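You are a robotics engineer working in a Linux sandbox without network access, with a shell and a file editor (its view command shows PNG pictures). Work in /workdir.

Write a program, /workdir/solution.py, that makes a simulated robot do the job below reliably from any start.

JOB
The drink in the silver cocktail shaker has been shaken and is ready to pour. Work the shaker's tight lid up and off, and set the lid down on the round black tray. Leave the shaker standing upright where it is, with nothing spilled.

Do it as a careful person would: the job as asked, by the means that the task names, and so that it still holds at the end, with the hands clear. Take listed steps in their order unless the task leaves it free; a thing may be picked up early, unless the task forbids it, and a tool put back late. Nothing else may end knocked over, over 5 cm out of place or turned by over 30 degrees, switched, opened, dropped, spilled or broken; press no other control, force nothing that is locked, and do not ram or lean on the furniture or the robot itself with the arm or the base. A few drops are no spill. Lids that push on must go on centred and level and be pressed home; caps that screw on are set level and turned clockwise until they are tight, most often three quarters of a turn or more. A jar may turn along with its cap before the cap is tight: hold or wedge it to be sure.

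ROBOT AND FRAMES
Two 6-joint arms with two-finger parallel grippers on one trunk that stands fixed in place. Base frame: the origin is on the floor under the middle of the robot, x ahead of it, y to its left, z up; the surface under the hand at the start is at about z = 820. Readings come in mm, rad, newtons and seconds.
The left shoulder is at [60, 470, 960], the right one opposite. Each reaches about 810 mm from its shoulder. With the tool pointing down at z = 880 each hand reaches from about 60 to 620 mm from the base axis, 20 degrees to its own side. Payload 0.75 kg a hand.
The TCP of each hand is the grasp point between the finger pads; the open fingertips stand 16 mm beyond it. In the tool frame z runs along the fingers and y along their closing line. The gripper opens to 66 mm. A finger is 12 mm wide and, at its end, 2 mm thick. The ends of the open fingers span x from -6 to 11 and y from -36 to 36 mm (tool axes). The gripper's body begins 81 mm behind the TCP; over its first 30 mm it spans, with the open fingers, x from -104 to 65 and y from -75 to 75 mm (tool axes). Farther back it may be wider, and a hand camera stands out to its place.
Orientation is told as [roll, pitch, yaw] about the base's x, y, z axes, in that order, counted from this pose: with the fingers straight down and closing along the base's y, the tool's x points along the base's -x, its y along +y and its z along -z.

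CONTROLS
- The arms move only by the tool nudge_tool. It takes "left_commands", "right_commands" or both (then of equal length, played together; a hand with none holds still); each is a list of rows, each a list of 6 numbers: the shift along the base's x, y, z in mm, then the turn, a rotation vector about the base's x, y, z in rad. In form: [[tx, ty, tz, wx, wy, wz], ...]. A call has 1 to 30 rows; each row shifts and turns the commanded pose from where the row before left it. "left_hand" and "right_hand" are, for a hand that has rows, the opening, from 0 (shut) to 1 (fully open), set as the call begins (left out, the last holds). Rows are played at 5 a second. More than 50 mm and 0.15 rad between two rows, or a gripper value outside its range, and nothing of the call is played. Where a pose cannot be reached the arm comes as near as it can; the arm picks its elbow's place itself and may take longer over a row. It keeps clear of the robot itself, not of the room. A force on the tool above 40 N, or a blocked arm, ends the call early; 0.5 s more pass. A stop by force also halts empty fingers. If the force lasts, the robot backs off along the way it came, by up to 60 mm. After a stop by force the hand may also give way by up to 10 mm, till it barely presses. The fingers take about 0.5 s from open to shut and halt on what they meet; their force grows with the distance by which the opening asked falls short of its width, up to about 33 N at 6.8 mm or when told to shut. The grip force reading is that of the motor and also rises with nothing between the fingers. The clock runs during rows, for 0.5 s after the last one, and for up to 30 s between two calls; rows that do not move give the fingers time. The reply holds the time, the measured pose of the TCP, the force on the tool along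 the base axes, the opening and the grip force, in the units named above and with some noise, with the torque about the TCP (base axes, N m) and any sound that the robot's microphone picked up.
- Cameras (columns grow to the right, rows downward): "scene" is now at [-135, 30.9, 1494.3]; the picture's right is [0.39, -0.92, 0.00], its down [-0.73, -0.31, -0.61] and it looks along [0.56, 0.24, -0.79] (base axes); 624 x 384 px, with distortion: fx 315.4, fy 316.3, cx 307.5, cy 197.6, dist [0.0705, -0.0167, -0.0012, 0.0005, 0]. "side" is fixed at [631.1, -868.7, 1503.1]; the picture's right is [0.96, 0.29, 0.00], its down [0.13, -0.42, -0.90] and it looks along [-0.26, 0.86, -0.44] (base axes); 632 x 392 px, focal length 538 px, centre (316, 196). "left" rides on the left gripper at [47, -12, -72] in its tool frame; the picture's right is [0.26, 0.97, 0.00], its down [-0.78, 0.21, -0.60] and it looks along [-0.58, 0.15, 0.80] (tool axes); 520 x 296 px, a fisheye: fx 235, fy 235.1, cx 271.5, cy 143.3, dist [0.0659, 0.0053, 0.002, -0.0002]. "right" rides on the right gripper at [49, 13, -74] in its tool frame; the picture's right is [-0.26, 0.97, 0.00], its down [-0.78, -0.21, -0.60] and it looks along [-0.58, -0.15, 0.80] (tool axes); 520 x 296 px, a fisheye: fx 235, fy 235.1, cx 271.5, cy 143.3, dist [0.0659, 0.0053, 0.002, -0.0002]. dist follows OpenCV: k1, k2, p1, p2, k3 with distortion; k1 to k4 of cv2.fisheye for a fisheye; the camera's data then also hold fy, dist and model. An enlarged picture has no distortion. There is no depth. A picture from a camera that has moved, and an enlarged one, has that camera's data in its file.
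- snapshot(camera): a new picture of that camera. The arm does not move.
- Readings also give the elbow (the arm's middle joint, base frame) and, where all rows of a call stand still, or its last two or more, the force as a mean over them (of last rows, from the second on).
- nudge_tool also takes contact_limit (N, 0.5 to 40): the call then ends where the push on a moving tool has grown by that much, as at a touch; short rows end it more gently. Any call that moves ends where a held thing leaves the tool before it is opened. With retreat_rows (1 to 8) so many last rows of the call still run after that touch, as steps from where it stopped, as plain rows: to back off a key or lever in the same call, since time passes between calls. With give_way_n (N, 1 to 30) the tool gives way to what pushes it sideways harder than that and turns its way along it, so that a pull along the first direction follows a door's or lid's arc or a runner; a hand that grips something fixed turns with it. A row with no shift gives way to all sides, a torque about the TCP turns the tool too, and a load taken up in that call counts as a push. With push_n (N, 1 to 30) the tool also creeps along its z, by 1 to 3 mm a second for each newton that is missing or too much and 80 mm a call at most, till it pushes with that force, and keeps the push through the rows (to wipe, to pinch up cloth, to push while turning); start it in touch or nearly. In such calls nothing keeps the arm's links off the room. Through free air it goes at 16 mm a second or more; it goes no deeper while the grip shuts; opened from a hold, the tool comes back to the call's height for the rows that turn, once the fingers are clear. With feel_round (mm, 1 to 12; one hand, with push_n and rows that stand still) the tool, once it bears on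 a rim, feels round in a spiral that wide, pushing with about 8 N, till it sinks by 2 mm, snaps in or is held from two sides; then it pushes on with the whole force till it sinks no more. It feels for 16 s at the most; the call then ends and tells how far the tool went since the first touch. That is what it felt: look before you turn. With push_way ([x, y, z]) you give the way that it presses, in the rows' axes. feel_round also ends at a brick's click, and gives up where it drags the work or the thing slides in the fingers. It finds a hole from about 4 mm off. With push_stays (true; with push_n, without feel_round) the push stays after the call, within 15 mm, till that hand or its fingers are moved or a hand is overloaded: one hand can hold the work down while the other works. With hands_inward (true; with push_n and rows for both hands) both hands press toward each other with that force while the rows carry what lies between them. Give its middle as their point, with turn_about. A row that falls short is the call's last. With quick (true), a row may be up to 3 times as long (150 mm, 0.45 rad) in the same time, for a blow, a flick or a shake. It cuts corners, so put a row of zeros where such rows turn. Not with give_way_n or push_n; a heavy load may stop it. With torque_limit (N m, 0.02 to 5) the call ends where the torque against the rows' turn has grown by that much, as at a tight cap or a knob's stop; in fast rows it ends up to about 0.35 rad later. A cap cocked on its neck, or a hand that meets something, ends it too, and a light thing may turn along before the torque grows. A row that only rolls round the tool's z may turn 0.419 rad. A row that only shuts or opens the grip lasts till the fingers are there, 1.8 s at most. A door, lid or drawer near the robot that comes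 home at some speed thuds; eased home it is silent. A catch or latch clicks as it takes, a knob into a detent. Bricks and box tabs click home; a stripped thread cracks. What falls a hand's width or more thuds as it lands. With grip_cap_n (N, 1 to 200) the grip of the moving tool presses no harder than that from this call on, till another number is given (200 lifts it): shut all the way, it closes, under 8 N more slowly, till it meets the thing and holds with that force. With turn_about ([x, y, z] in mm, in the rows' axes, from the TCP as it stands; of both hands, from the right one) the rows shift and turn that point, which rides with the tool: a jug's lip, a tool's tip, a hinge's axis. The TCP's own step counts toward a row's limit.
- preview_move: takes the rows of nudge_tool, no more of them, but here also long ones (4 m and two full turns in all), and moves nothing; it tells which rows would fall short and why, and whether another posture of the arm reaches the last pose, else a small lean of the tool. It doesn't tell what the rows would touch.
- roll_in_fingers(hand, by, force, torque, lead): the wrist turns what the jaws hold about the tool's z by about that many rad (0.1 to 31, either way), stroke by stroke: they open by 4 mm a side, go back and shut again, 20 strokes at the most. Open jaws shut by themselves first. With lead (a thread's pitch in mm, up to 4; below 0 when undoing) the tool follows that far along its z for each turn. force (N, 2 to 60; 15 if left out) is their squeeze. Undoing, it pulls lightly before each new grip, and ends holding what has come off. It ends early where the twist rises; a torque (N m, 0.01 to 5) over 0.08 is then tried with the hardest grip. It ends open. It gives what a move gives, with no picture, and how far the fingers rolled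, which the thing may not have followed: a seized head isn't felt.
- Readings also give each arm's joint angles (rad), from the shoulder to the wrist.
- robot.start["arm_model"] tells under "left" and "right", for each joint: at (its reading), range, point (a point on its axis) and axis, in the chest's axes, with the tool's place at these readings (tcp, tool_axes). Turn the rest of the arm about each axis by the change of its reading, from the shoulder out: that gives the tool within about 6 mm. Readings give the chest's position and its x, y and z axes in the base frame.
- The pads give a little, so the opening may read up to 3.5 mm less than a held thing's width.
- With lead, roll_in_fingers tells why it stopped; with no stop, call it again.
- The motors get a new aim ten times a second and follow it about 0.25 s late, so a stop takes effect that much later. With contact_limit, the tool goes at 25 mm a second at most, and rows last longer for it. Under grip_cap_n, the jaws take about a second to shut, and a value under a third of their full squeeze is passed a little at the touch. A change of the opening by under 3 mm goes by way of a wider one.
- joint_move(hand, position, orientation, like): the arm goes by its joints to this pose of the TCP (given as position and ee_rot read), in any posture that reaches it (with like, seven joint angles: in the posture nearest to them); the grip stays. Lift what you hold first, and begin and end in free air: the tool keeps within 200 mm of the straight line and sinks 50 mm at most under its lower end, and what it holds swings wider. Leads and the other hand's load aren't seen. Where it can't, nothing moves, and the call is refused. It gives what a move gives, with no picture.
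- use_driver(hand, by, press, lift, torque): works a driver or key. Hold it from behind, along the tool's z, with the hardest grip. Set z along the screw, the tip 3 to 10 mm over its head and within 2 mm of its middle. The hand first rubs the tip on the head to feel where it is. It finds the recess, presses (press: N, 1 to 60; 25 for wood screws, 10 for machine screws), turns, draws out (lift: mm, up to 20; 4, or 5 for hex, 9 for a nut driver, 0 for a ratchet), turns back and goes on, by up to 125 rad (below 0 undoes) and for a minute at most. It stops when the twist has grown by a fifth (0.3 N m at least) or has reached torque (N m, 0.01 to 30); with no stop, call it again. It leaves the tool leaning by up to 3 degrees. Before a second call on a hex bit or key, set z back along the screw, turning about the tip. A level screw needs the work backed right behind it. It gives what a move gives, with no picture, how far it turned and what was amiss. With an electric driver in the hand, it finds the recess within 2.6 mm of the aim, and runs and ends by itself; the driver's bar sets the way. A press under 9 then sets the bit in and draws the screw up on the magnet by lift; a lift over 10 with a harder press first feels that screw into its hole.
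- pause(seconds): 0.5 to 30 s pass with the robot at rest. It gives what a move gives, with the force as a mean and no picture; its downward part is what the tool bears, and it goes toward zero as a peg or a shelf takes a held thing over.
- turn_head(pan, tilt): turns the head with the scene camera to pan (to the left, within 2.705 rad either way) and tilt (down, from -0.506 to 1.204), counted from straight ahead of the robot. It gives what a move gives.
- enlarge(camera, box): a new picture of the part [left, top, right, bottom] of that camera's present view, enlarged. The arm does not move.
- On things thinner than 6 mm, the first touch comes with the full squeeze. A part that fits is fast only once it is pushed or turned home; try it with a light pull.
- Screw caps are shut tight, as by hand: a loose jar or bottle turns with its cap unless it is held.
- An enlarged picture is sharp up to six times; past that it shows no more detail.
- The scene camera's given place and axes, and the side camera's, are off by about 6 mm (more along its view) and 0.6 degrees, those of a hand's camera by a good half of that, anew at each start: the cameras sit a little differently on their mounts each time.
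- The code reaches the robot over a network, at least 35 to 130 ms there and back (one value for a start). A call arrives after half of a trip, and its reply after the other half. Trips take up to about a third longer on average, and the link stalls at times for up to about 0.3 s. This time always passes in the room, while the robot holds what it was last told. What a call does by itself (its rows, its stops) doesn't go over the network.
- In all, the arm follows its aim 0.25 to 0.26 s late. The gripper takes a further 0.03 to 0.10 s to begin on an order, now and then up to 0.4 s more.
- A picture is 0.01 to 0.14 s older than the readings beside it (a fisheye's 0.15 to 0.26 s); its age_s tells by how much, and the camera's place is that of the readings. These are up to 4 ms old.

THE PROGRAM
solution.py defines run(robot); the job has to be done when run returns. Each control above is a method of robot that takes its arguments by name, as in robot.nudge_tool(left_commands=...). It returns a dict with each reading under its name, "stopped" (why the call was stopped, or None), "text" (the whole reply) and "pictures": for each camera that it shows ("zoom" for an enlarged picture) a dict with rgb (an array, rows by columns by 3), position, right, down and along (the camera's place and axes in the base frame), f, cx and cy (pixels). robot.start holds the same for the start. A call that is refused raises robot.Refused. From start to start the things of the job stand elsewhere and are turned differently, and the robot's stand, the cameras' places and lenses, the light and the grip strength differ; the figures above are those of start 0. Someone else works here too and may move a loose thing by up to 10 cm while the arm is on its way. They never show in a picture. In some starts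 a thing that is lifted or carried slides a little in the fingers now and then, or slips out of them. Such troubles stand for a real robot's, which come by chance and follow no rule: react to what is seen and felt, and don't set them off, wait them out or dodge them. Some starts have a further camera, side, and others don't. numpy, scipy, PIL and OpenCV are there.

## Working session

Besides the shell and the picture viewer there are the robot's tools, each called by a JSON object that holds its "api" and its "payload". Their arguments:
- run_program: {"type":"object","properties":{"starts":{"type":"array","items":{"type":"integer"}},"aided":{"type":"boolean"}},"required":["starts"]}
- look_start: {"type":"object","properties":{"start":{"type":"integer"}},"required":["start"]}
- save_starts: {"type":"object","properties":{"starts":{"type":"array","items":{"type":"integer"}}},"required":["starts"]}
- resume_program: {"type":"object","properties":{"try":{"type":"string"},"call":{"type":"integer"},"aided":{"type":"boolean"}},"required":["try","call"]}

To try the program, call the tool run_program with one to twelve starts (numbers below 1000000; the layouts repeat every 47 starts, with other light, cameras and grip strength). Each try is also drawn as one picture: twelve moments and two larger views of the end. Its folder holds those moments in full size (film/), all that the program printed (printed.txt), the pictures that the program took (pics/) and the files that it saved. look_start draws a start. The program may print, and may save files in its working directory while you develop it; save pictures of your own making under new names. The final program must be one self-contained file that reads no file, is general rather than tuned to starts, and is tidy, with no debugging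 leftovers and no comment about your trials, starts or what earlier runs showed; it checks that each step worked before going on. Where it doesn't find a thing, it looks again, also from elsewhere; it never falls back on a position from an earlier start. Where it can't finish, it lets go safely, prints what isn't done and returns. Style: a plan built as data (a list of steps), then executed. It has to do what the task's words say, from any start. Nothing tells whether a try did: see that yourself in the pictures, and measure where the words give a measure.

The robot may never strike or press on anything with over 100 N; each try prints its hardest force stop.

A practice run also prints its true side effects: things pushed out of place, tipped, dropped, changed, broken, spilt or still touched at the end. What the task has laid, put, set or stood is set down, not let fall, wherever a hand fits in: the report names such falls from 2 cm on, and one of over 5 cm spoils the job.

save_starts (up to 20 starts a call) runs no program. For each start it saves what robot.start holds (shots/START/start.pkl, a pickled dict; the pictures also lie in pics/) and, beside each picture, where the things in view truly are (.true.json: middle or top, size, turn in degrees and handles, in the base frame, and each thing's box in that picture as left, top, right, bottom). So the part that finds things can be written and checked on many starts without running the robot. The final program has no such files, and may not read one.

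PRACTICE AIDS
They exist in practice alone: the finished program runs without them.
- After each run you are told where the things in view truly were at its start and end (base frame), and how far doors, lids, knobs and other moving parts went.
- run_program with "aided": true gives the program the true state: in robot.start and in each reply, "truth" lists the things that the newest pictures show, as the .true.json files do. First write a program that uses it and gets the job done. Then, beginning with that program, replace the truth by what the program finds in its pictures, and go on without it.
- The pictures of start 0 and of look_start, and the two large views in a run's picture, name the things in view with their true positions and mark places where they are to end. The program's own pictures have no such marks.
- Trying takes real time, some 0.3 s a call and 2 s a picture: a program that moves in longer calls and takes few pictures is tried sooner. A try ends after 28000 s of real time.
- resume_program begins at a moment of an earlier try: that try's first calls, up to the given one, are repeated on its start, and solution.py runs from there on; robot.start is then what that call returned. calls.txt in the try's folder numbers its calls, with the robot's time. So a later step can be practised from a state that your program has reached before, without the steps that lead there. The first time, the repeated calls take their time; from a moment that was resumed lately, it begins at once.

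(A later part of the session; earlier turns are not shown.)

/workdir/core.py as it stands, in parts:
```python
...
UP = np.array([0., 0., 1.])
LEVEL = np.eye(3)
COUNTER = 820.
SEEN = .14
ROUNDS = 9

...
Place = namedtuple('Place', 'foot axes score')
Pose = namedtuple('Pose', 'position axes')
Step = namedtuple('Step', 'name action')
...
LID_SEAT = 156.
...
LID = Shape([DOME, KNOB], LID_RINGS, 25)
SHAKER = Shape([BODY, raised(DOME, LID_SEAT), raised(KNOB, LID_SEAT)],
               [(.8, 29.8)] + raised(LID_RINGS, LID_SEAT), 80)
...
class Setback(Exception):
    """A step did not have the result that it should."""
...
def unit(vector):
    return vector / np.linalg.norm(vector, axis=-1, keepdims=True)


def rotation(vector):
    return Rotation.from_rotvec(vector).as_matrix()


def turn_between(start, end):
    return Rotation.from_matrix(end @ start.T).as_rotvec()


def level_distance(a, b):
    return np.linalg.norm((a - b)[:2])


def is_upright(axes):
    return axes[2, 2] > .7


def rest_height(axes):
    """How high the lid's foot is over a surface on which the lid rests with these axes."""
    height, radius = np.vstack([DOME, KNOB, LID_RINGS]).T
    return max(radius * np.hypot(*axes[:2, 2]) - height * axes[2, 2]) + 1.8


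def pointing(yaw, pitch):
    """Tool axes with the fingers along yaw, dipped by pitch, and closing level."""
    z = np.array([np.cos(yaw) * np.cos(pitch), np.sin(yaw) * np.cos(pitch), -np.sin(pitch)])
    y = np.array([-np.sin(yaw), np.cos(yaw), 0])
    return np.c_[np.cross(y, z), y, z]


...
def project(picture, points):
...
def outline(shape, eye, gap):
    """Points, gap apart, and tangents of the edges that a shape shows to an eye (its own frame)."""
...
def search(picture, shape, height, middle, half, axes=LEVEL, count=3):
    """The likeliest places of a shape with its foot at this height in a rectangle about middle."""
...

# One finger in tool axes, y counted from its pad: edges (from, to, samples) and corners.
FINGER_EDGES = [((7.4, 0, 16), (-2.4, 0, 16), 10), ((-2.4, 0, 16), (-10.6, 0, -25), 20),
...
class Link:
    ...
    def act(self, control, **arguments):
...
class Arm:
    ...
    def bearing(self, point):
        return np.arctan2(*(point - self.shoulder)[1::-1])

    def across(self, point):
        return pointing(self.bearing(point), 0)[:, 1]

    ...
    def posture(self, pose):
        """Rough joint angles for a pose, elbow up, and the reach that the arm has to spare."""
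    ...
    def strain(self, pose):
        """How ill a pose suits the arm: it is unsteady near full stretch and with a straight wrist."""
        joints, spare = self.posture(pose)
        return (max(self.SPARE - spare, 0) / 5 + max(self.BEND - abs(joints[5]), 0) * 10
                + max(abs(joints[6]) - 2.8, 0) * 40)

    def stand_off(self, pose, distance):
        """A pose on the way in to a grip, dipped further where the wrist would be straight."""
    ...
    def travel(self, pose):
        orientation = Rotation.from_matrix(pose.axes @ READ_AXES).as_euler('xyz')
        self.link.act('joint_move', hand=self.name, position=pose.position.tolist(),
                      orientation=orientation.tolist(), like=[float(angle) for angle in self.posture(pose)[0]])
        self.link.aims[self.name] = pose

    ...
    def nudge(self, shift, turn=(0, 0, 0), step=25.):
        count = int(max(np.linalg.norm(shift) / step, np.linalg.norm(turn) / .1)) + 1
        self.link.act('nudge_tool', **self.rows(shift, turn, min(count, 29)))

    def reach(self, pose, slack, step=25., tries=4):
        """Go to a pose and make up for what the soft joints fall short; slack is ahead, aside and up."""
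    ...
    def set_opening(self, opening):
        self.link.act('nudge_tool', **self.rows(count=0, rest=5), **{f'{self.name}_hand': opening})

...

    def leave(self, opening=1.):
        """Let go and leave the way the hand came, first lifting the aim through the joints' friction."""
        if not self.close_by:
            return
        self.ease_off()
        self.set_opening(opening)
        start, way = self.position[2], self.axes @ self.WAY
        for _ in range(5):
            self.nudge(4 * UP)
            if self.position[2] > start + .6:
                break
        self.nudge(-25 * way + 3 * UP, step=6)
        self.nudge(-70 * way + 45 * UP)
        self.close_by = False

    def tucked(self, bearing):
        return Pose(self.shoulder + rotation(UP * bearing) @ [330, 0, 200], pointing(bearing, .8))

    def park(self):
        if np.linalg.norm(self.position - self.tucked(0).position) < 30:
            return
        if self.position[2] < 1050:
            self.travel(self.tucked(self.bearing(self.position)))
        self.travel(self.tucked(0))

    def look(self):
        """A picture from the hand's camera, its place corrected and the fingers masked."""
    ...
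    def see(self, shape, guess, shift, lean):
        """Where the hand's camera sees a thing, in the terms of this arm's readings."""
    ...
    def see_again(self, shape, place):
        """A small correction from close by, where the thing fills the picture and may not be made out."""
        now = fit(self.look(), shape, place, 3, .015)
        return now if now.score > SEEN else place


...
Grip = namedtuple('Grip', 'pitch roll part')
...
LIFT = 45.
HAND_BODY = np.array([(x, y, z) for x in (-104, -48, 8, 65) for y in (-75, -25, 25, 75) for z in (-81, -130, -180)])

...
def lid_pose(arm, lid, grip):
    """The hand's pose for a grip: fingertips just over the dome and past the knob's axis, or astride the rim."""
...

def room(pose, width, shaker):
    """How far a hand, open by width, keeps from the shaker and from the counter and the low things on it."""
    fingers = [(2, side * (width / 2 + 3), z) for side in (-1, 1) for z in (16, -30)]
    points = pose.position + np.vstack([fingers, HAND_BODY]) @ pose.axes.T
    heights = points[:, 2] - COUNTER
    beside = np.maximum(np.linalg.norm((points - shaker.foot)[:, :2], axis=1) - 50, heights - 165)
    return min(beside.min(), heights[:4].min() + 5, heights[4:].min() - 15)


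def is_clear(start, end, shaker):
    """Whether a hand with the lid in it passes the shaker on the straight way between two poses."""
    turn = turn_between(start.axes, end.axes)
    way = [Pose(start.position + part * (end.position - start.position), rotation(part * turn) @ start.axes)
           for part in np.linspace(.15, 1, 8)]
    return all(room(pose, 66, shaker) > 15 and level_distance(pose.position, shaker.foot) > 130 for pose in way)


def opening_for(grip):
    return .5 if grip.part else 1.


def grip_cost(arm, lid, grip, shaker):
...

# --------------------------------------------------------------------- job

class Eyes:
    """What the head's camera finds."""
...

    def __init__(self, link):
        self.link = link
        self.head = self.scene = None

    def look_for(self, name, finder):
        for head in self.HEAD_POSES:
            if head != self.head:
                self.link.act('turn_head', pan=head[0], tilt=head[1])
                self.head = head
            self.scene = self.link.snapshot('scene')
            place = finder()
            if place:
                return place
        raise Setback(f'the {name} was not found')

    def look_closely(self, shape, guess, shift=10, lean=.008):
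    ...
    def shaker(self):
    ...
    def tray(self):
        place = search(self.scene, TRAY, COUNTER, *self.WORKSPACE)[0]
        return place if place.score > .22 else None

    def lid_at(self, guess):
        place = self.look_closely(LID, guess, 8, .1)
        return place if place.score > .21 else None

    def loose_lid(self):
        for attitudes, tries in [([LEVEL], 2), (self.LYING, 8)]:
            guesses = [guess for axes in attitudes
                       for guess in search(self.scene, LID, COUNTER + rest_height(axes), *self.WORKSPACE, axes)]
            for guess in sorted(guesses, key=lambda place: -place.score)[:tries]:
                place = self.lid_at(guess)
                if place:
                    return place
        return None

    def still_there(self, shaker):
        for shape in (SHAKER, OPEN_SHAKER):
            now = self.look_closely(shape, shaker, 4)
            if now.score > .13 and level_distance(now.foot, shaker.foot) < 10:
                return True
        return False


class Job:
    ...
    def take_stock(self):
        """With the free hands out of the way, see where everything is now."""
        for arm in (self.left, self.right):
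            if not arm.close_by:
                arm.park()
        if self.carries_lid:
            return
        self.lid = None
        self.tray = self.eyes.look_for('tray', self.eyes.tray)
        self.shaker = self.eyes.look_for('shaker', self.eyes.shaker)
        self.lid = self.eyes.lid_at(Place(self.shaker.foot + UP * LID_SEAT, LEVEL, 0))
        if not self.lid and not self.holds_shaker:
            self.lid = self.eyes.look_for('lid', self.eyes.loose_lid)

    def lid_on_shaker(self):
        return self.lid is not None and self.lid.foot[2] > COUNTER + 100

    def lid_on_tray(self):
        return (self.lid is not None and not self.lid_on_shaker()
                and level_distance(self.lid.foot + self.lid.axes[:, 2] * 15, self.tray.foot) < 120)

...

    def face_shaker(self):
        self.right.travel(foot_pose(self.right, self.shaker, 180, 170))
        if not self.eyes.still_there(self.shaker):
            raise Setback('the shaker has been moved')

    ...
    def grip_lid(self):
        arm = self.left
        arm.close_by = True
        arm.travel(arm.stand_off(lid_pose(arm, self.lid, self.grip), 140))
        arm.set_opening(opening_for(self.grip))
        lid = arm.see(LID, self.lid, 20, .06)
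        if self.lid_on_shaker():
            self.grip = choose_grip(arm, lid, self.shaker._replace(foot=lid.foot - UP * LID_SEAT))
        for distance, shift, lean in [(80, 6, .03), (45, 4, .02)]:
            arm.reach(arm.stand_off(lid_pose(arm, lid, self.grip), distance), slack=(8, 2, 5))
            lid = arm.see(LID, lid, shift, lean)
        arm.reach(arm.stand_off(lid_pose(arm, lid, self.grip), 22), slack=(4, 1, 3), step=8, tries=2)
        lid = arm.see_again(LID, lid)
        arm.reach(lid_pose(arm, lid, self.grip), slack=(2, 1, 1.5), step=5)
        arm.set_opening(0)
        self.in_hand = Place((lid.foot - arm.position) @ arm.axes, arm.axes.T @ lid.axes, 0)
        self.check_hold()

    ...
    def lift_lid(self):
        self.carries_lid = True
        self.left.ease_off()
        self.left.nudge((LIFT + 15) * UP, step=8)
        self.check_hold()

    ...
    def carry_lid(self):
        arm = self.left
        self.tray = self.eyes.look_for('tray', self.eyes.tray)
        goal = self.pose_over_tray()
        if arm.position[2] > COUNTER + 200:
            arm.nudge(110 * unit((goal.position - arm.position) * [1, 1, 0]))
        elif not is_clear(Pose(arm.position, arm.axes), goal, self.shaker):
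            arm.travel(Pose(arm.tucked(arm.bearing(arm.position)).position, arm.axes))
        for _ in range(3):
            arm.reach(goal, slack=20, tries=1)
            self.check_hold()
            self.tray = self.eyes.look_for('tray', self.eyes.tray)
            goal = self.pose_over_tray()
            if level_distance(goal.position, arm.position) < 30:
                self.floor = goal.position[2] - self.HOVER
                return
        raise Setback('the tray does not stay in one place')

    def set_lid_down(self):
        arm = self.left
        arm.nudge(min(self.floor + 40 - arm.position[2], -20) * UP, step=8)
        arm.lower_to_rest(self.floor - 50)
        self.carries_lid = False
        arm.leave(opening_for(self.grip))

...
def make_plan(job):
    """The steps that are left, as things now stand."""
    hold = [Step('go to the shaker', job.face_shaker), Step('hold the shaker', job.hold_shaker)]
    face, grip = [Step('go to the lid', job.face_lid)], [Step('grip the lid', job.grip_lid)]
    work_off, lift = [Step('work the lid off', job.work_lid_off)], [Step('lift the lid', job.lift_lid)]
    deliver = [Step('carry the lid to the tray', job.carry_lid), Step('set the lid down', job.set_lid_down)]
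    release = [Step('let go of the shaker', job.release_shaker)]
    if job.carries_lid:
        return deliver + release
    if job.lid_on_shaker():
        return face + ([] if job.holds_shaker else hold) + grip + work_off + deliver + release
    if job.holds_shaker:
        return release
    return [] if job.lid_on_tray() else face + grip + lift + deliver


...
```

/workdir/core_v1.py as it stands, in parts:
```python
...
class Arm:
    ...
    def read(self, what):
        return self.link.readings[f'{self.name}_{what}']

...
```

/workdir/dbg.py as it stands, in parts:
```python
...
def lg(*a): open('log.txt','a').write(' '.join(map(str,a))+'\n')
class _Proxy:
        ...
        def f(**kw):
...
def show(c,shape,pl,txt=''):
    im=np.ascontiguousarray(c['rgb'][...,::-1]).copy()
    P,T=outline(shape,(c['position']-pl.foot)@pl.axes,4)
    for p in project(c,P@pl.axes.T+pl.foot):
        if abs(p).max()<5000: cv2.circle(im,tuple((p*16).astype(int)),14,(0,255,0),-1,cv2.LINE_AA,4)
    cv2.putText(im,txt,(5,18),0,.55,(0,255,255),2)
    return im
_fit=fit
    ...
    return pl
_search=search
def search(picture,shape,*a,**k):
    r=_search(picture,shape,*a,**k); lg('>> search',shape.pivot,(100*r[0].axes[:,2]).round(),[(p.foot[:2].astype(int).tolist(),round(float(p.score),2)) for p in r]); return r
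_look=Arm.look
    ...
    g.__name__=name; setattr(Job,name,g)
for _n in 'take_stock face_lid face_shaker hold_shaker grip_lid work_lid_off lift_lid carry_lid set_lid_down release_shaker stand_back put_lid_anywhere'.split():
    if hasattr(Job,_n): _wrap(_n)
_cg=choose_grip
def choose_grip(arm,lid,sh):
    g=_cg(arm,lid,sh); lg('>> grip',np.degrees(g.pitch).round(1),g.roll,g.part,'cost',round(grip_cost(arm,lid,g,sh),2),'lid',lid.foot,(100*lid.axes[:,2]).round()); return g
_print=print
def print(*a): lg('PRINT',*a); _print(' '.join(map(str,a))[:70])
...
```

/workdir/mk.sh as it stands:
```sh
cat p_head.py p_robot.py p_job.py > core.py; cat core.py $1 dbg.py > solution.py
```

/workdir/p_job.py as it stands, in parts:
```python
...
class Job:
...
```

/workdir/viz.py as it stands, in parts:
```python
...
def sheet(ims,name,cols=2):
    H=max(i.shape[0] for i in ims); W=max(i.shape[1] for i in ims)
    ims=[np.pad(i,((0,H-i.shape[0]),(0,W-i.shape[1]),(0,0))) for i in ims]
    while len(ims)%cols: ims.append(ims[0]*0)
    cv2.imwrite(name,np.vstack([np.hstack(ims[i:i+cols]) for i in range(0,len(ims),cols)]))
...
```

View /workdir/pics/f.png

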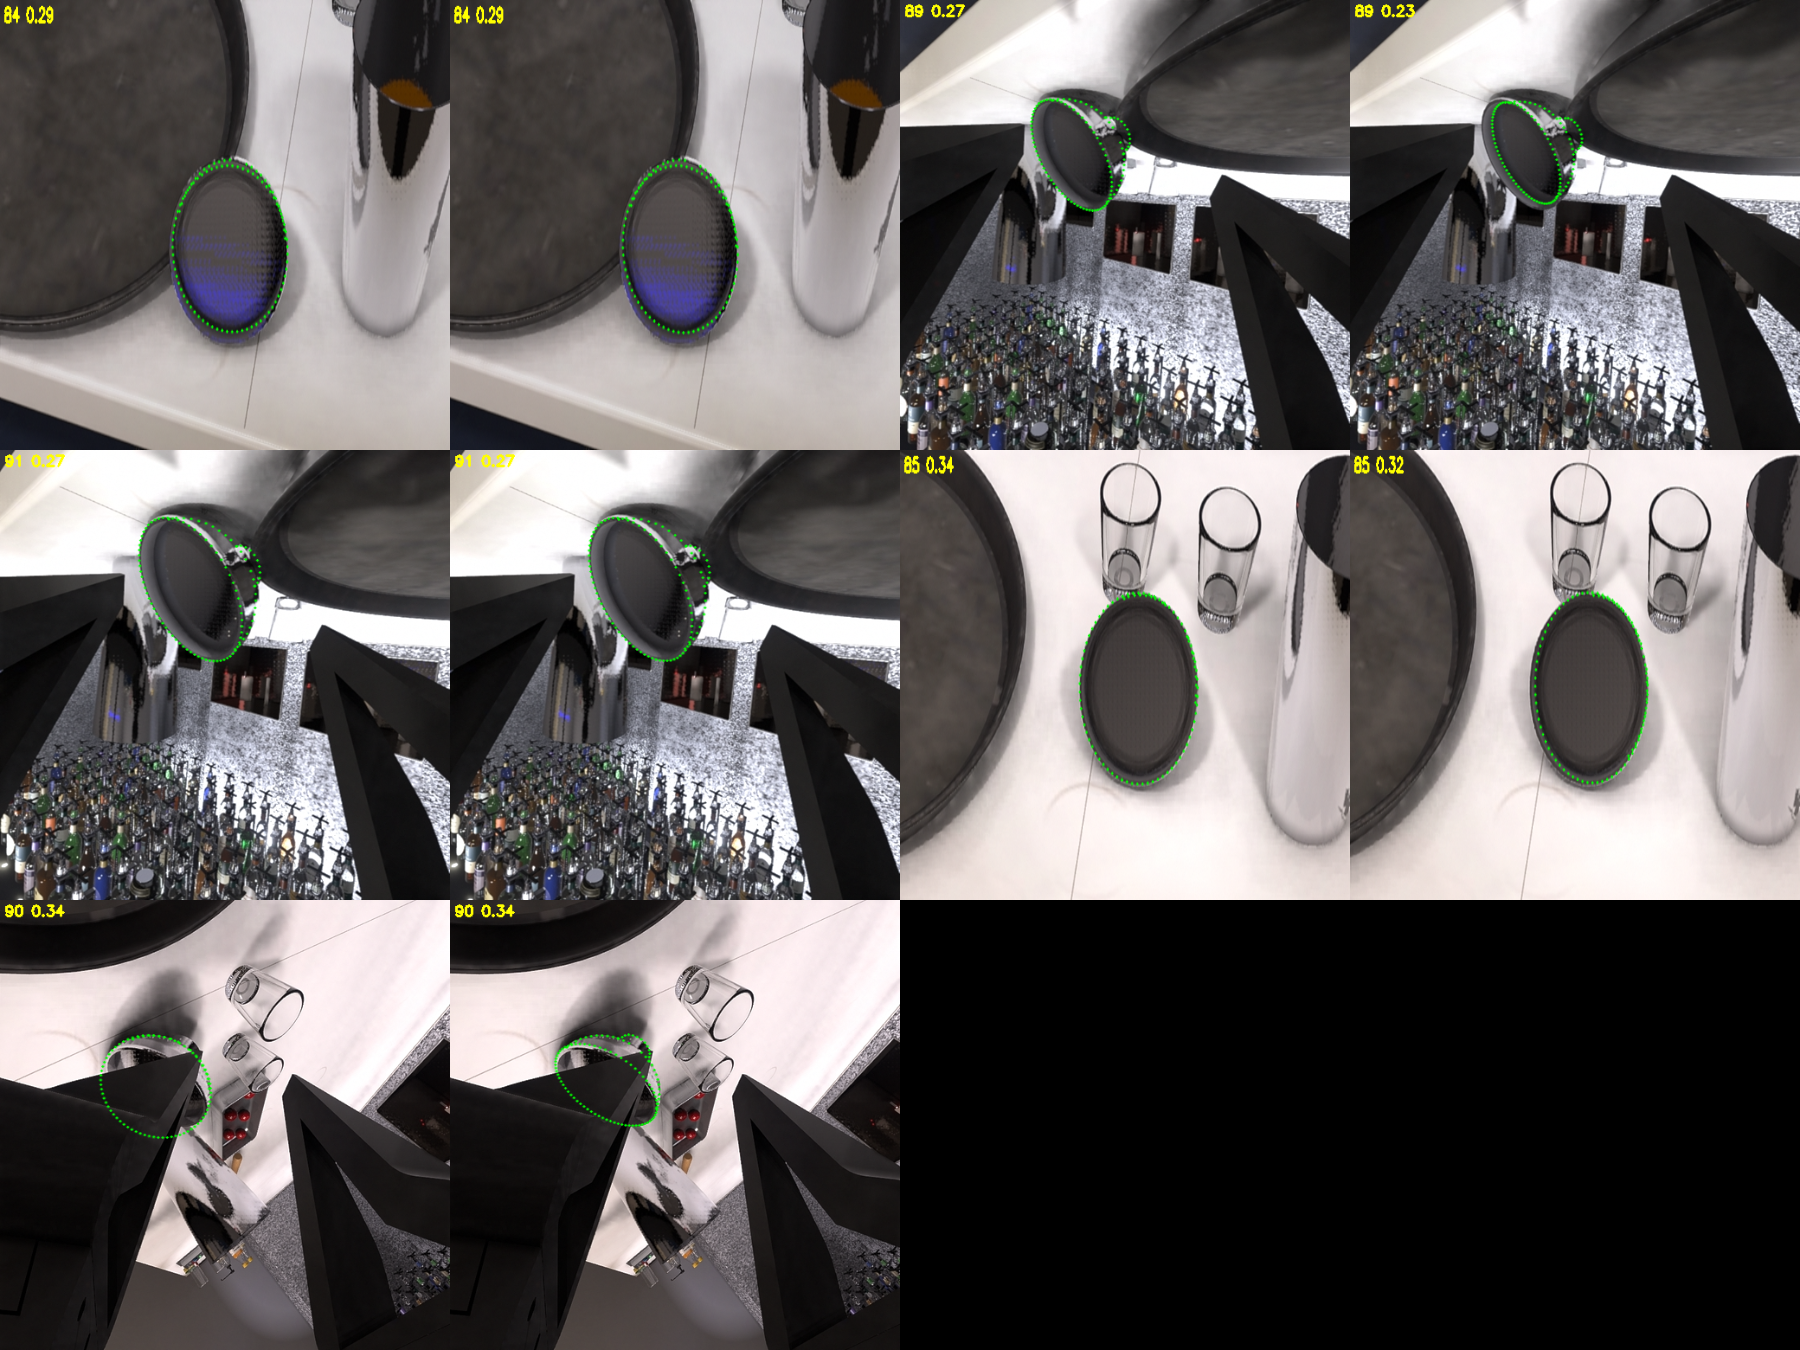

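```bash
cd /workdir && cat > t12.py <<'E'
import glob,json,sys
from core import *
np.set_printoptions(precision=1,suppress=True,linewidth=200)
class L: aims={}; pose=lambda s,n:None
arm=Arm(L(),'left')
rng=np.random.default_rng(0)
lay=[]
for n in range(30):
    t=json.load(open(glob.glob(f'shots/{n}/pics/*scene.true.json')[0]))
    t=t if isinstance(t,list) else t.get('things',t)
    g=lambda nm:np.array([x for x in t if x['name']==nm][0]['centre'])
    lay.append((g('cocktail shaker'),g('round tray')))
ok=[]
for i in range(240):
    S,T=lay[i%30]
    while 1:
        p=S[:2]+rng.uniform(-60,200)*unit((T-S)[:2])+rng.normal(size=2)*60
        if np.linalg.norm(p-S[:2])>80 and np.linalg.norm(p-T[:2])>205 and p[0]>S[0]-130 and p[0]<S[0]+110: break
    h=rng.uniform(-np.pi,np.pi); A=rotation(UP*h)@rotation([0,np.radians(122),0])
    c=np.r_[p,850]; lid=Place(c-A[:,2]*28,A,0); sh=Place(np.r_[S[:2],820],LEVEL,0)
    grips=[Grip(pitch,roll,part) for pitch in np.radians(np.arange(15,106,5)) for roll in (1,-1) for part in (0,1,-1)]
    cost,g=min((grip_cost(arm,lid,g,sh),g) for g in grips)
    ok.append((np.degrees((h-arm.bearing(c)+np.pi)%(2*np.pi)-np.pi),np.linalg.norm((c-arm.shoulder)[:2]),cost,np.degrees(g.pitch),g.roll,g.part))
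ok=np.array(ok); print((ok[:,2]<8).mean(),(ok[:,2]<4).mean())
for a in range(0,180,20):
    m=(abs(ok[:,0])>=a)&(abs(ok[:,0])<a+20)
    print(a,[ (int(m2.sum()),round((ok[m2,2]<8).mean(),2),round((ok[m2,5]==0).mean(),1)) for m2 in (m&(ok[:,1]<560),m&(ok[:,1]>=560)&(ok[:,1]<660),m&(ok[:,1]>=660)) if m2.any()])
E
ls shots/0 shots/0/pics | head; python t12.py; python - <<'E'
import pickle
s=pickle.load(open('/workdir/shots/0/start.pkl','rb'))
import pprint; pprint.pprint(s['arm_model']['left'])
E
```

```text
shots/0:
pics
start.pkl

shots/0/pics:
000_left.json
000_left.png
000_left.true.json
000_right.json
000_right.png
0.7125 0.6166666666666667
0 [(10, np.float64(1.0), np.float64(0.0)), (10, np.float64(0.9), np.float64(0.0)), (8, np.float64(0.38), np.float64(0.0))]
20 [(12, np.float64(1.0), np.float64(0.0)), (9, np.float64(0.67), np.float64(0.0)), (9, np.float64(0.56), np.float64(0.0))]
40 [(10, np.float64(1.0), np.float64(0.0)), (9, np.float64(0.89), np.float64(0.0)), (7, np.float64(0.57), np.float64(0.0))]
60 [(9, np.float64(0.78), np.float64(0.0)), (10, np.float64(0.9), np.float64(0.0)), (7, np.float64(0.29), np.float64(0.0))]
80 [(8, np.float64(1.0), np.float64(0.0)), (16, np.float64(0.69), np.float64(0.0)), (3, np.float64(0.33), np.float64(0.3))]
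100 [(6, np.float64(0.83), np.float64(0.2)), (10, np.float64(0.4), np.float64(0.3)), (4, np.float64(0.0), np.float64(1.0))]
120 [(14, np.float64(1.0), np.float64(0.2)), (11, np.float64(0.73), np.float64(0.9)), (6, np.float64(0.0), np.float64(1.0))]
140 [(11, np.float64(1.0), np.float64(0.7)), (9, np.float64(0.67), np.float64(0.9)), (8, np.float64(0.12), np.float64(1.0))]
160 [(13, np.float64(1.0), np.float64(0.5)), (6, np.float64(0.5), np.float64(1.0)), (5, np.float64(0.2), np.float64(1.0))]
{'at': [1.0465, 0.23283, 0.0, 1.16204, 0.00122, 1.75982, 1.04475],
 'axis': [[0.0, 0.0, -1.0],
          [0.8656, 0.5007, 0.0],
          [0.0, 0.0, 0.0],
          [0.8656, 0.5007, 0.0],
          [-0.4929, 0.8523, -0.175],
          [0.8658, 0.5005, -0.0012],
          [0.0076, -0.0108, 0.9999]],
 'point': [[60.0, 470.0, -48.0],
           [60.0, 470.0, 0.0],
           [60.0, 470.0, 0.0],
           [123.7, 359.9, 278.2],
           [222.2, 189.5, 313.2],
           [271.5, 104.2, 330.7],
           [270.7, 105.4, 225.9]],
 'range': [[-3.05433, 3.05433],
           [-1.81514, 1.22173],
           [0.0, 0.0],
           [0.03491, 3.10669],
           [-3.05433, 3.05433],
           [-1.8326, 2.19911],
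           [-3.05433, 3.05433]],
 'slides': [False, False, False, False, False, False, False],
 'tcp': [270.1, 106.4, 130.9],
 'tool_axes': [[-1.0, 0.0012, 0.0068],
               [0.0012, 0.9999, 0.0108],
               [-0.0068, 0.0108, -0.9999]]}
```

```bash
cd /workdir && cp core.py core_v2.py && ls runs/014_start3/pics | tail -8; grep -E '^    T ' runs/014_start3/log.txt | tail -3; cat runs/014_start3/calls.txt | sed -n 40,60p | cut -c1-150; python - <<'E'
import cv2,glob,numpy as np,json
from viz import sheet
ims=[]
for s in (10,14,23,7):
    fs=sorted(glob.glob(f'runs/018_start{s}/pics/*_scene.png'))
    a,b=[cv2.GaussianBlur(np.float32(cv2.imread(f)),(0,0),1) for f in (fs[2],fs[6])]
    print([json.load(open(f[:-3]+'json'))['along'] for f in (fs[2],fs[6])])
    d=abs(a-b).max(2); print(np.median(d),np.percentile(d,90))
    ims.append(cv2.resize(cv2.applyColorMap(np.uint8(np.clip(d*5,0,255)),cv2.COLORMAP_JET),None,fx=1.5,fy=1.5))
sheet(ims,'pics/f.png',2)
E
```

```text
065_zoom.json
065_zoom.png
066_zoom.json
066_zoom.png
067_zoom.json
067_zoom.png
068_zoom.json
068_zoom.png
    T shaker[498.0, -73.0, 903.0] y150.0 t0 er lid[503.0, -79.0, 1009.0] y143.0 t8
    T shaker[498.0, -73.0, 903.0] y150.0 t0 er lid[503.0, -80.0, 1009.0] y143.0 t8
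    T shaker[497.0, -73.0, 903.0] y149.0 t0 er lid[502.0, -80.0, 1009.0] y141.0 t8
40 61.3 s nudge_tool
41 62.5 s nudge_tool
42 63.6 s nudge_tool
43 64.8 s nudge_tool
44 66.9 s nudge_tool
45 69.0 s joint_move
46 70.6 s nudge_tool
47 72.2 s nudge_tool
48 73.2 s nudge_tool
49 75.0 s nudge_tool
50 76.5 s nudge_tool
51 77.3 s joint_move
52 79.9 s joint_move
53 80.0 s snapshot
54 80.1 s enlarge
55 81.7 s enlarge
56 82.8 s enlarge
57 83.9 s enlarge
[[0.6399, 0.1624, -0.7511], [0.6399, 0.1624, -0.7511]]
0.62730026 1.2897587
[[0.6396, 0.1628, -0.7512], [0.6396, 0.1628, -0.7512]]
0.6036682 1.2513199
[[0.6403, 0.1624, -0.7507], [0.6403, 0.1624, -0.7507]]
0.6353159 1.2333279
[[0.6382, 0.1633, -0.7523], [0.6382, 0.1633, -0.7523]]
0.6226692 1.3803501
```

View /workdir/pics/f.png

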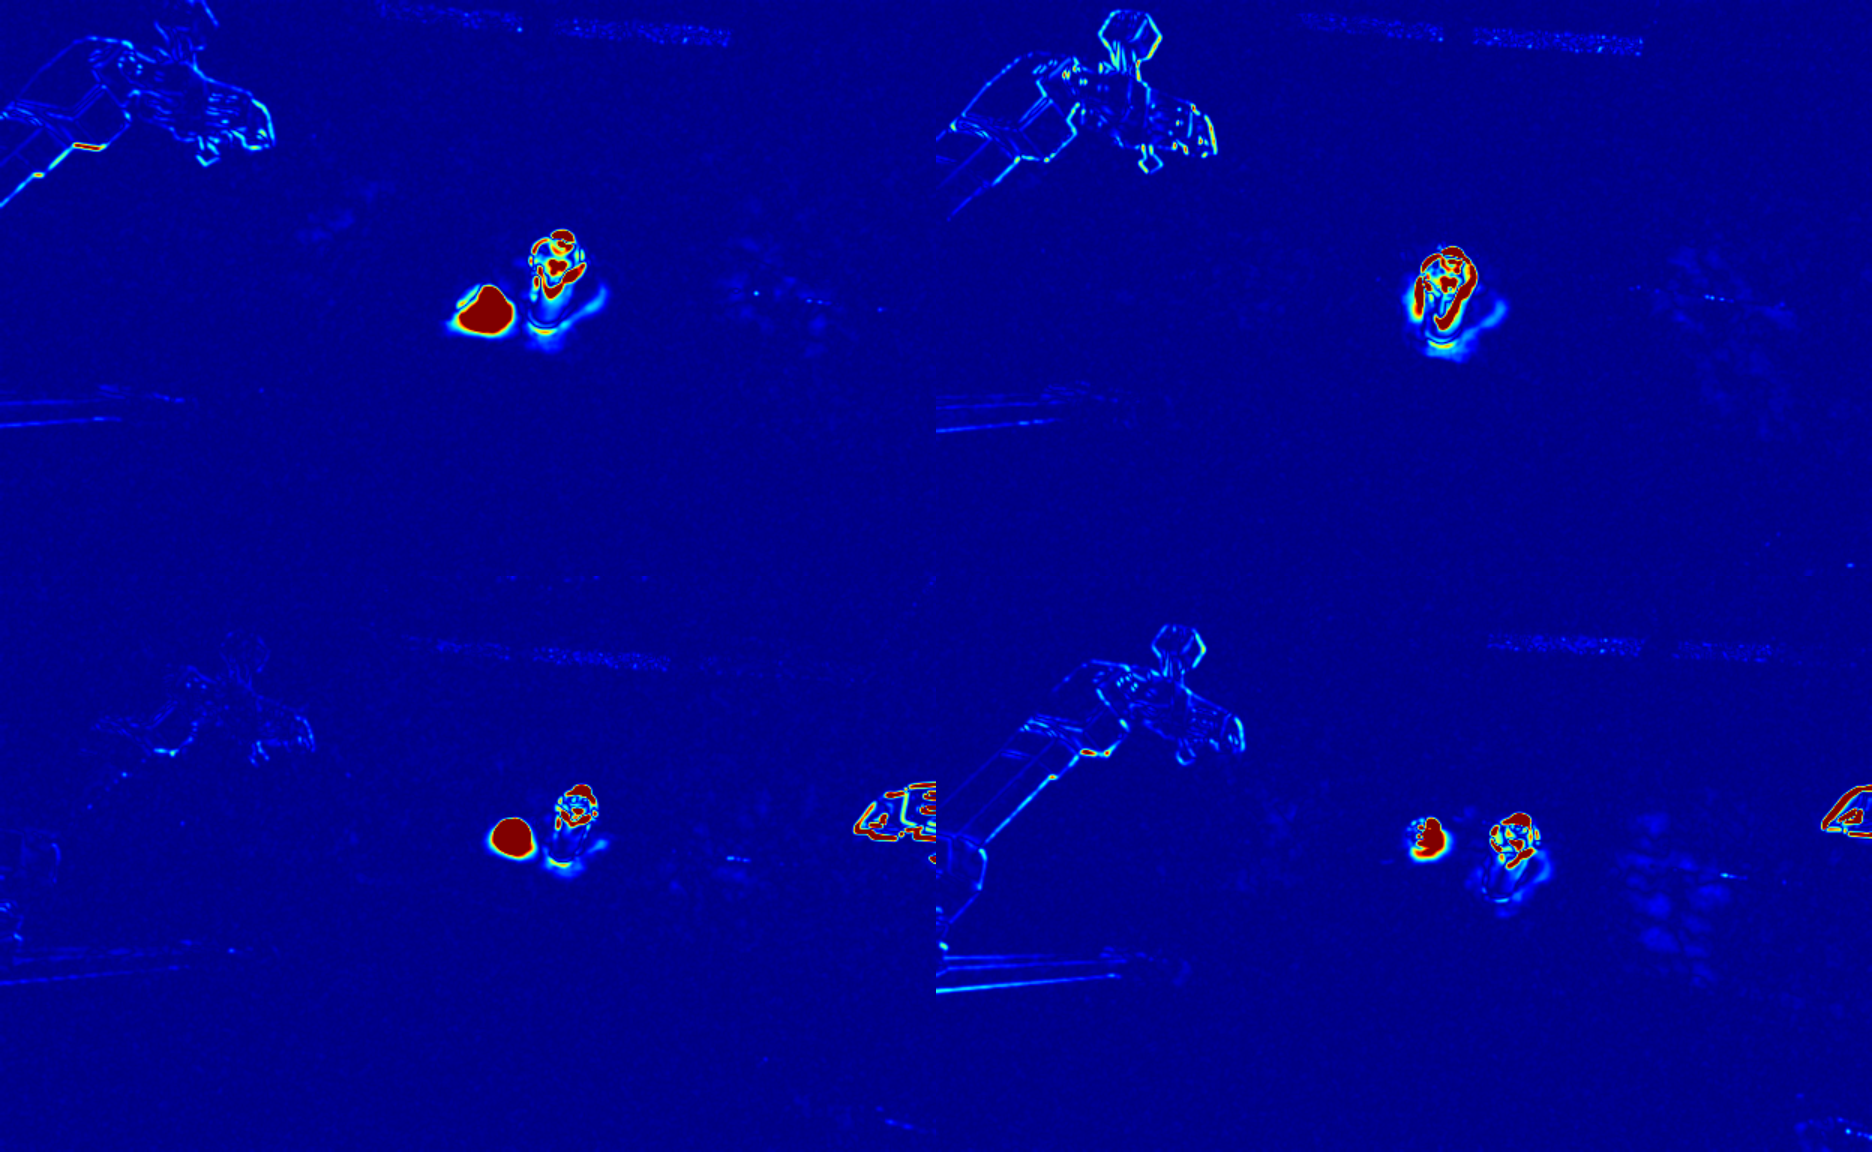

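```bash
cd /workdir && python - <<'E'
import re
s=open('p_job.py').read()

s=s.replace('''def room(pose, width, shaker):
    """How far a hand, open by width, keeps from the shaker and from the counter and the low things on it."""
    fingers = [(2, side * (width / 2 + 3), z) for side in (-1, 1) for z in (16, -30)]
    points = pose.position + np.vstack([fingers, HAND_BODY]) @ pose.axes.T
    heights = points[:, 2] - COUNTER
    beside = np.maximum(np.linalg.norm((points - shaker.foot)[:, :2], axis=1) - 50, heights - 165)
    return min(beside.min(), heights[:4].min() + 5, heights[4:].min() - 15)
''','''def station(arm, lid, grip, distance):
    """A pose on the way in to the lid; far ones face its middle, so that no finger hides it."""
    position, axes = lid_pose(arm, lid, grip)
    aside = axes[:, 1] * (axes[:, 1] @ (lid.foot - position)) * (distance > 60)
    return arm.stand_off(Pose(position + aside, axes), distance)


def room(pose, shaker, tray):
    """How far an open hand keeps from the shaker, the tray's rim, the counter and the low things on it."""
    points = pose.position + np.vstack([FINGERS, HAND_BODY]) @ pose.axes.T
    heights = points[:, 2] - COUNTER
    from_shaker, from_tray = (np.linalg.norm((points - thing.foot)[:, :2], axis=1) for thing in (shaker, tray))
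    return min(np.maximum(from_shaker - 50, heights - 165).min(),
               np.maximum(abs(from_tray - 170) - 5, heights - 20).min(),
               heights[:len(FINGERS)].min() + 5, heights[len(FINGERS):].min() - 15)
''')
s=s.replace('''HAND_BODY = np''','''FINGERS = [(2, side * 36, z) for side in (-1, 1) for z in (16, -5, -30)]
HAND_BODY = np''')
a=s.index('def is_clear'); b=s.index('# --------------------------------------------------------------------- job')
s=s[:a]+'''def is_clear(start, end, shaker, tray):
    """Whether a hand with the lid in it passes the shaker on the straight way between two poses."""
    turn = turn_between(start.axes, end.axes)
    way = [Pose(start.position + part * (end.position - start.position), rotation(part * turn) @ start.axes)
           for part in np.linspace(.15, 1, 8)]
    return all(room(pose, shaker, tray) > 15 and level_distance(pose.position, shaker.foot) > 130 for pose in way)


def vantage(arm, point, shaker, tray):
    """A pose from which the hand's camera looks down on a point, as steeply as reach and room allow."""
    poses = [arm.stand_off(Pose(point, pointing(arm.bearing(point), pitch)), distance)
             for distance in (160, 220) for pitch in np.arange(1.3, .5, -.1)]
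    return min(poses, key=lambda pose: arm.strain(pose) + max(50 - room(pose, shaker, tray), 0))


def grip_cost(arm, lid, grip, shaker, tray):
    pose = lid_pose(arm, lid, grip)
    dip, way_dip = np.arcsin(-lid.axes[:, 2] @ pose.axes @ np.c_[UP, arm.WAY])
    if grip.part:
        suits = max(dip, way_dip) < -.45
    else:
        suits = min(dip, way_dip) > -.15 and dip < 1.25 and (grip.roll == 1 or not is_upright(lid.axes))
    if not suits:
        return np.inf
    space = min(room(station(arm, lid, grip, distance), shaker, tray) for distance in (0, 45, 80, 140))
    return (arm.strain(pose) + arm.strain(Pose(pose.position + LIFT * UP, pose.axes)) + max(12 - space, 0) / 3
            + abs(dip - (-np.pi / 2 if grip.part else .7)) + abs(arm.posture(pose)[0][6]) / 4)


def choose_grip(arm, lid, shaker, tray):
    grips = [Grip(pitch, roll, part) for pitch in np.radians(np.arange(15, 106, 2.5))
             for roll in (1, -1) for part in (0, 1, -1)]
    cost, grip = min((grip_cost(arm, lid, grip, shaker, tray), grip) for grip in grips)
    if cost > 8:
        raise Setback('the lid lies where the hand cannot take it')
    return grip


'''+s[b:]

a=s.index('    LYING = '); b=s.index('    def look_for')
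s=s[:a]+'''
    def __init__(self, link):
        self.link = link
        self.head = self.scene = self.earlier = None

'''+s[b:]
a=s.index('    def lid_at'); b=s.index('    def still_there')
s=s[:a]+'''    def lid_at(self, guess):
        place = self.look_closely(LID, guess, 8, .1)
        return place if place.score > SURE else None

    def leads_to_lid(self, shaker):
        """Where a loose lid may be: where the picture has changed since it sat on the shaker, or behind that."""
        picture = dict(self.scene, mask=changes(self.earlier, self.scene, shaker))
        for attitudes in (ATTITUDES[:1], ATTITUDES):
            guess = max((search(picture, LID, COUNTER + rest_height(axes), *self.WORKSPACE, axes)[0]
                         for axes in attitudes), key=lambda place: place.score)
            if guess.score > SEEN:
                yield self.lid_at(guess) or guess._replace(score=0)
        for distance in (110, 210):
            yield Place(shaker.foot + distance * unit((shaker.foot - picture['position']) * [1, 1, 0]), LEVEL, 0)

'''+s[b:]

a=s.index("        self.lid = self.eyes.lid_at(Place(self.shaker.foot"); b=s.index('    def face_shaker')
s=s[:a]+'''        seat = Place(self.shaker.foot + UP * LID_SEAT, LEVEL, 0)
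        self.lid = self.eyes.lid_at(seat) or (None if self.in_hand else seat)
        if self.holds_shaker:
            return
        if self.lid:
            self.eyes.earlier = self.eyes.scene
        else:
            self.find_loose_lid()

    def find_loose_lid(self):
        """A lid off the tray may lie any way up, which only a look from close by tells."""
        arm = self.left
        for lead in self.eyes.leads_to_lid(self.shaker):
            lid = lead
            if not (lead.score > SURE and self.is_on_tray(lead)):
                arm.come_to(vantage(arm, middle_of(lead), self.shaker, self.tray))
                self.link.act('pause', seconds=.5)
                lid = fit_any_way_up(arm.look(), middle_of(lead), 18 if lead.score else 30)
            if lid.score > SURE:
                self.lid = lid
                return
        raise Setback('the lid was not found')

    def is_on_tray(self, lid):
        return not is_on_shaker(lid) and level_distance(middle_of(lid), self.tray.foot) < 125

    def face_lid(self):
        self.grip = choose_grip(self.left, self.lid, self.shaker, self.tray)
        self.left.come_to(station(self.left, self.lid, self.grip, 200))

'''+s[b:]
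a=s.index("        arm.travel(arm.stand_off(lid_pose(arm, self.lid, self.grip), 140))"); b=s.index('        arm.reach(lid_pose(arm, lid, self.grip), slack=(2, 1, 1.5)')
s=s[:a]+'''        arm.travel(station(arm, self.lid, self.grip, 140))
        arm.set_opening(1)
        lid = arm.see(LID, self.lid, 20, .06)
        if is_on_shaker(self.lid):
            self.grip = choose_grip(arm, lid, self.shaker._replace(foot=lid.foot - UP * LID_SEAT), self.tray)
        for distance, shift, lean in [(80, 6, .03), (45, 4, .02)]:
            arm.reach(station(arm, lid, self.grip, distance), slack=(8, 2, 5))
            lid = arm.see(LID, lid, shift, lean)
        arm.reach(station(arm, lid, self.grip, 22), slack=(4, 1, 3), step=8, tries=2)
        lid = arm.see_again(LID, lid)
'''+s[b:]
s=s.replace("self.left.nudge((LIFT + 15) * UP, step=8)","self.left.nudge(self.HOVER * UP, step=8)")
s=s.replace("goal, self.shaker):","goal, self.shaker, self.tray):")
s=s.replace("leave(opening_for(self.grip))","leave()")
s=s.replace("    if job.lid_on_shaker():","    if job.lid and is_on_shaker(job.lid):").replace("job.lid_on_tray()","job.is_on_tray(job.lid)")
open('p_job.py','w').write(s)

s=open('p_robot.py').read()
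s=s.replace("def leave(self, opening=1.):","def leave(self):").replace("self.set_opening(opening)\n        start","self.set_opening(1)\n        start")
s=s.replace('''    def park(self):''','''    def come_to(self, pose):
        """Go to a pose from above, swinging round and rolling the hand where there is room for it."""
        if self.position[2] < 1050:
            self.travel(Pose(self.tucked(self.bearing(self.position)).position, self.axes))
        position, axes = self.tucked(self.bearing(pose.position))
        self.travel(Pose(position, axes @ rotation(UP * np.arctan2(*self.across(position) @ pose.axes[:, :2]))))
        self.travel(pose)

    def park(self):''')
s=s.replace('''        if self.position[2] < 1050:
            self.travel(self.tucked(self.bearing(self.position)))
        self.travel(self.tucked(0))''','''        if self.position[2] < 1050:
            self.travel(self.tucked(self.bearing(self.position)))
        self.travel(self.tucked(0))''')
open('p_robot.py','w').write(s)

s=open('p_head.py').read()
s=s.replace("SEEN = .14\n","SEEN, SURE = .14, .21\n")
s=s.replace('''def rest_height(axes):''','''def middle_of(lid):
    return lid.foot + lid.axes[:, 2] * LID.pivot


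def is_on_shaker(lid):
    return lid.foot[2] > COUNTER + 100


def rest_height(axes):''')
s=s.replace('''# One finger in tool axes''','''# The ways a loose lid comes to rest: upright, leaning, on its side, on its knob.
ATTITUDES = [rotation(UP * heading) @ rotation([0, tilt, 0])
             for tilt, count in [(0, 1), (.5, 6), (2.13, 12), (np.pi, 1)]
             for heading in np.linspace(0, 2 * np.pi, count, endpoint=False)]


def fit_any_way_up(picture, middle, shift):
    places = [fit(picture, LID, Place(middle - axes[:, 2] * LID.pivot, axes, 0), [shift, shift, 12], .13)
              for axes in ATTITUDES]
    return max(places, key=lambda place: place.score)


def changes(earlier, picture, shaker):
    """A mask of the patches, the shaker aside, in which a picture differs from an earlier one."""
    then, now = (cv2.GaussianBlur(np.sqrt(np.float32(p['rgb']) + 8), (0, 0), 1) for p in (earlier, picture))
    mask = cv2.morphologyEx(np.uint8(abs(now - then).max(2) > .5), cv2.MORPH_OPEN, np.ones((3, 3)))
    mask = cv2.dilate(mask, np.ones((9, 9)))
    points = outline(SHAKER, picture['position'] - shaker.foot, 6)[0] * [1.15, 1.15, 1] + shaker.foot
    return cv2.fillConvexPoly(mask, cv2.convexHull(np.int32(project(picture, points))), 0)


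# One finger in tool axes''')
open('p_head.py','w').write(s)

s=open('dbg.py').read()
s=s.replace("def choose_grip(arm,lid,sh):\n    g=_cg(arm,lid,sh);","def choose_grip(arm,lid,sh,tr):\n    g=_cg(arm,lid,sh,tr);").replace("grip_cost(arm,lid,g,sh)","grip_cost(arm,lid,g,sh,tr)")
s=s.replace("take_stock face_lid","take_stock find_loose_lid face_lid")
s=s.replace("_search=search\n","""_any=fit_any_way_up
def fit_any_way_up(picture,middle,shift):
    global fit
    keep=fit; all_=[]
    def rec(*a): all_.append(_fit(*a)); return all_[-1]
    fit=rec
    try: pl=_any(picture,middle,shift)
    finally: fit=keep
    for p in sorted(all_,key=lambda p:-p.score)[:4]:
        a=p.axes[:,2]; lg('>> any',round(p.score,3),middle_of(p),'tilt',np.degrees(np.arccos(a[2])).round(),'head',np.degrees(np.arctan2(a[1],a[0])).round())
    _FITS.append(dict(n=_ST['n'],pic=picture,shape=tuple(LID),guess=(middle,LEVEL,0),shift=shift,lean=None,place=tuple(pl),r=None))
    cv2.imwrite(f"fit{_ST['n']:03d}_{len(_FITS):02d}.jpg",show(picture,LID,pl,f"{_ST['n']} any {pl.score:.2f}"))
    return pl
_search=search
""")
s=s.replace("r=_search(picture,shape,*a,**k); lg(","r=_search(picture,shape,*a,**k); (shape is not LID or r[0].score>.13) and lg(")
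open('dbg.py','w').write(s)
E
sh mk.sh; grep -n "opening_for\|lid_on_" core.py
cat > t13.py <<'E'
import glob,json,pickle
from core import *
np.set_printoptions(precision=1,suppress=True,linewidth=200)
def load(f):
    c=json.load(open(f[:-3]+'json')); c['rgb']=cv2.imread(f)[...,::-1]
    for k in ('position','right','down','along'): c[k]=np.array(c[k])
    return c
for s,S in ((10,(437,-1)),(14,(384,66)),(23,(568,-75)),(7,(454,-63))):
    fs=sorted(glob.glob(f'runs/018_start{s}/pics/*_scene.png'))
    a,b=load(fs[2]),load(fs[6])
    pic=dict(b,mask=changes(a,b,Place(np.r_[S,820.],LEVEL,0)))
    r=[search(pic,LID,COUNTER+rest_height(A),*Eyes.WORKSPACE,A)[0] for A in ATTITUDES]
    print(s,pic['mask'].sum(),round(r[0].score,2),middle_of(r[0]),[(round(float(p.score),2),middle_of(p).round().tolist()) for p in sorted(r,key=lambda p:-p.score)[:3]])
E
head -c 600 runs/018_start10/pics/005_scene.json; time python t13.py
```

```text
{"position": [-127.4, 20.1, 1499.5], "right": [0.246, -0.9693, 0.0], "down": [-0.728, -0.1847, -0.6602], "along": [0.6399, 0.1624, -0.7511], "f": 297.2, "cx": 307.5, "cy": 197.6, "fy": 298.0, "dist": [0.0705, -0.0167, -0.0012, 0.0005, 0], "model": "radial", "age_s": 0.105}10 6892 0.28 [425. 115. 845.] [(0.42, [390.0, 115.0, 854.0]), (0.41, [416.0, 115.0, 852.0]), (0.36, [413.0, 104.0, 852.0])]
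14 7012 0.07 [365.  60. 845.] [(0.13, [274.0, 25.0, 852.0]), (0.11, [335.0, 45.0, 854.0]), (0.08, [358.0, 49.0, 852.0])]
23 4256 0.3 [605.  60. 845.] [(0.56, [588.0, 66.0, 852.0]), (0.56, [588.0, 49.0, 852.0]), (0.56, [591.0, 60.0, 852.0])]
7 8228 0.15 [595. 135. 845.] [(0.24, [553.0, 109.0, 852.0]), (0.19, [551.0, 102.0, 852.0]), (0.17, [556.0, 120.0, 852.0])]
real	0m47.015s
user	0m46.356s
sys	0m1.055s
```

```bash
cd /workdir && python - <<'E'
s=open('p_job.py').read()
s=s.replace("for attitudes in (ATTITUDES[:1], ATTITUDES):","for attitudes, needed in [(ATTITUDES[:1], SURE), (ATTITUDES, SEEN)]:").replace("if guess.score > SEEN:\n                yield","if guess.score > needed:\n                yield")
open('p_job.py','w').write(s)
E
cat > x2.tpl <<'E'
import json as _js,glob as _gl
_init=Job.__init__
def _i(s,robot):
    _init(s,robot)
    f=sorted(_gl.glob('/workdir/runs/RUN/pics/*_scene.png'))[2]
    c=_js.load(open(f[:-3]+'json')); c['rgb']=cv2.imread(f)[...,::-1]
    s.eyes.earlier=c; s.in_hand=Place(np.zeros(3),LEVEL,0)
Job.__init__=_i
ROUNDS=4
E
cat > rs.sh <<'E'
sed "s/RUN/$1/" x2.tpl > x2.py; sh mk.sh x2.py
E
for s in 10 23 7 14; do grep -n -B8 '===== find\|>> search 25' runs/018_start$s/log.txt | grep -E '^\S*\[' | head -1;  awk '/===== release_shaker/{f=1} f&&/joint_move/{print $1} f&&/snapshot/{exit}' runs/018_start$s/log.txt | tail -1; done; sed -n 74,82p runs/018_start10/calls.txt; sh rs.sh 018_start10
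```

```text
216-[80] snapshot t=None scene
[78]
215-[79] snapshot t=None scene
[77]
198-[75] snapshot t=None scene
[73]
219-[85] snapshot t=None scene
[83]
74 105.1 s nudge_tool
75 106.9 s nudge_tool
76 108.6 s nudge_tool
77 111.1 s joint_move
78 112.8 s joint_move
79 113.0 s snapshot
80 114.7 s snapshot
81 117.8 s enlarge
82 119.5 s enlarge
```

{"api": "resume_program", "payload": {"try": "018_start10", "call": 78, "aided": true}}

```text
start 10: the program ran to its end; ended at 269 s after 97 calls; force stops 0; side effects: shaker/cap on the floor; picture: runs/019_start10/film.png
truly, at the start (base frame, mm): cocktail shaker middle [430.0, -6.0, 903.0], turned 110.0 degrees; round tray middle [505.0, 295.0, 832.0], turned 174.0 degrees; shaker lid middle [430.0, -6.0, 1005.0], turned 110.0 degrees
truly, at the end (base frame, mm): cocktail shaker middle [444.0, -3.0, 903.0], turned 103.0 degrees; round tray middle [495.0, 315.0, 832.0], turned 174.0 degrees; shot glass middle [635.0, 49.0, 850.0], turned -90.0 degrees; sugar glass middle [430.0, 589.0, 855.0], turned -90.0 degrees; shot glass middle [635.0, -31.0, 850.0], turned -90.0 degrees; teaspoon middle [575.0, 589.0, 827.0], turned -10.0 degrees; bar spoon middle [605.0, -490.0, 824.0], turned -88.0 degrees; muddler middle [665.0, -470.0, 834.0], turned -93.0 degrees; cocktail glass middle [720.0, 589.0, 890.0], turned -90.0 degrees; cocktail cherry middle [661.0, -100.0, 833.0], turned -90.0 degrees
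truly, parts that move: right glass cupboard door turns from 0 (shut) to 108 (open) degrees: 0 at the start, 0 to 0 on the way, 0 at the end; left glass cupboard door turns from 0 (shut) to 108 (open) degrees: 0 at the start, 0 to 0 on the way, 0 at the end
Could not carry the lid to the tray: the tray was not found
Could not carry the lid to the tray: the tray was not found
Could not carry the lid to the tray: stopped in row 1 (left hand): the
Could not carry the lid to the tray: the lid is not in the fingers
Not done: the lid was not seen resting on the tray.
```

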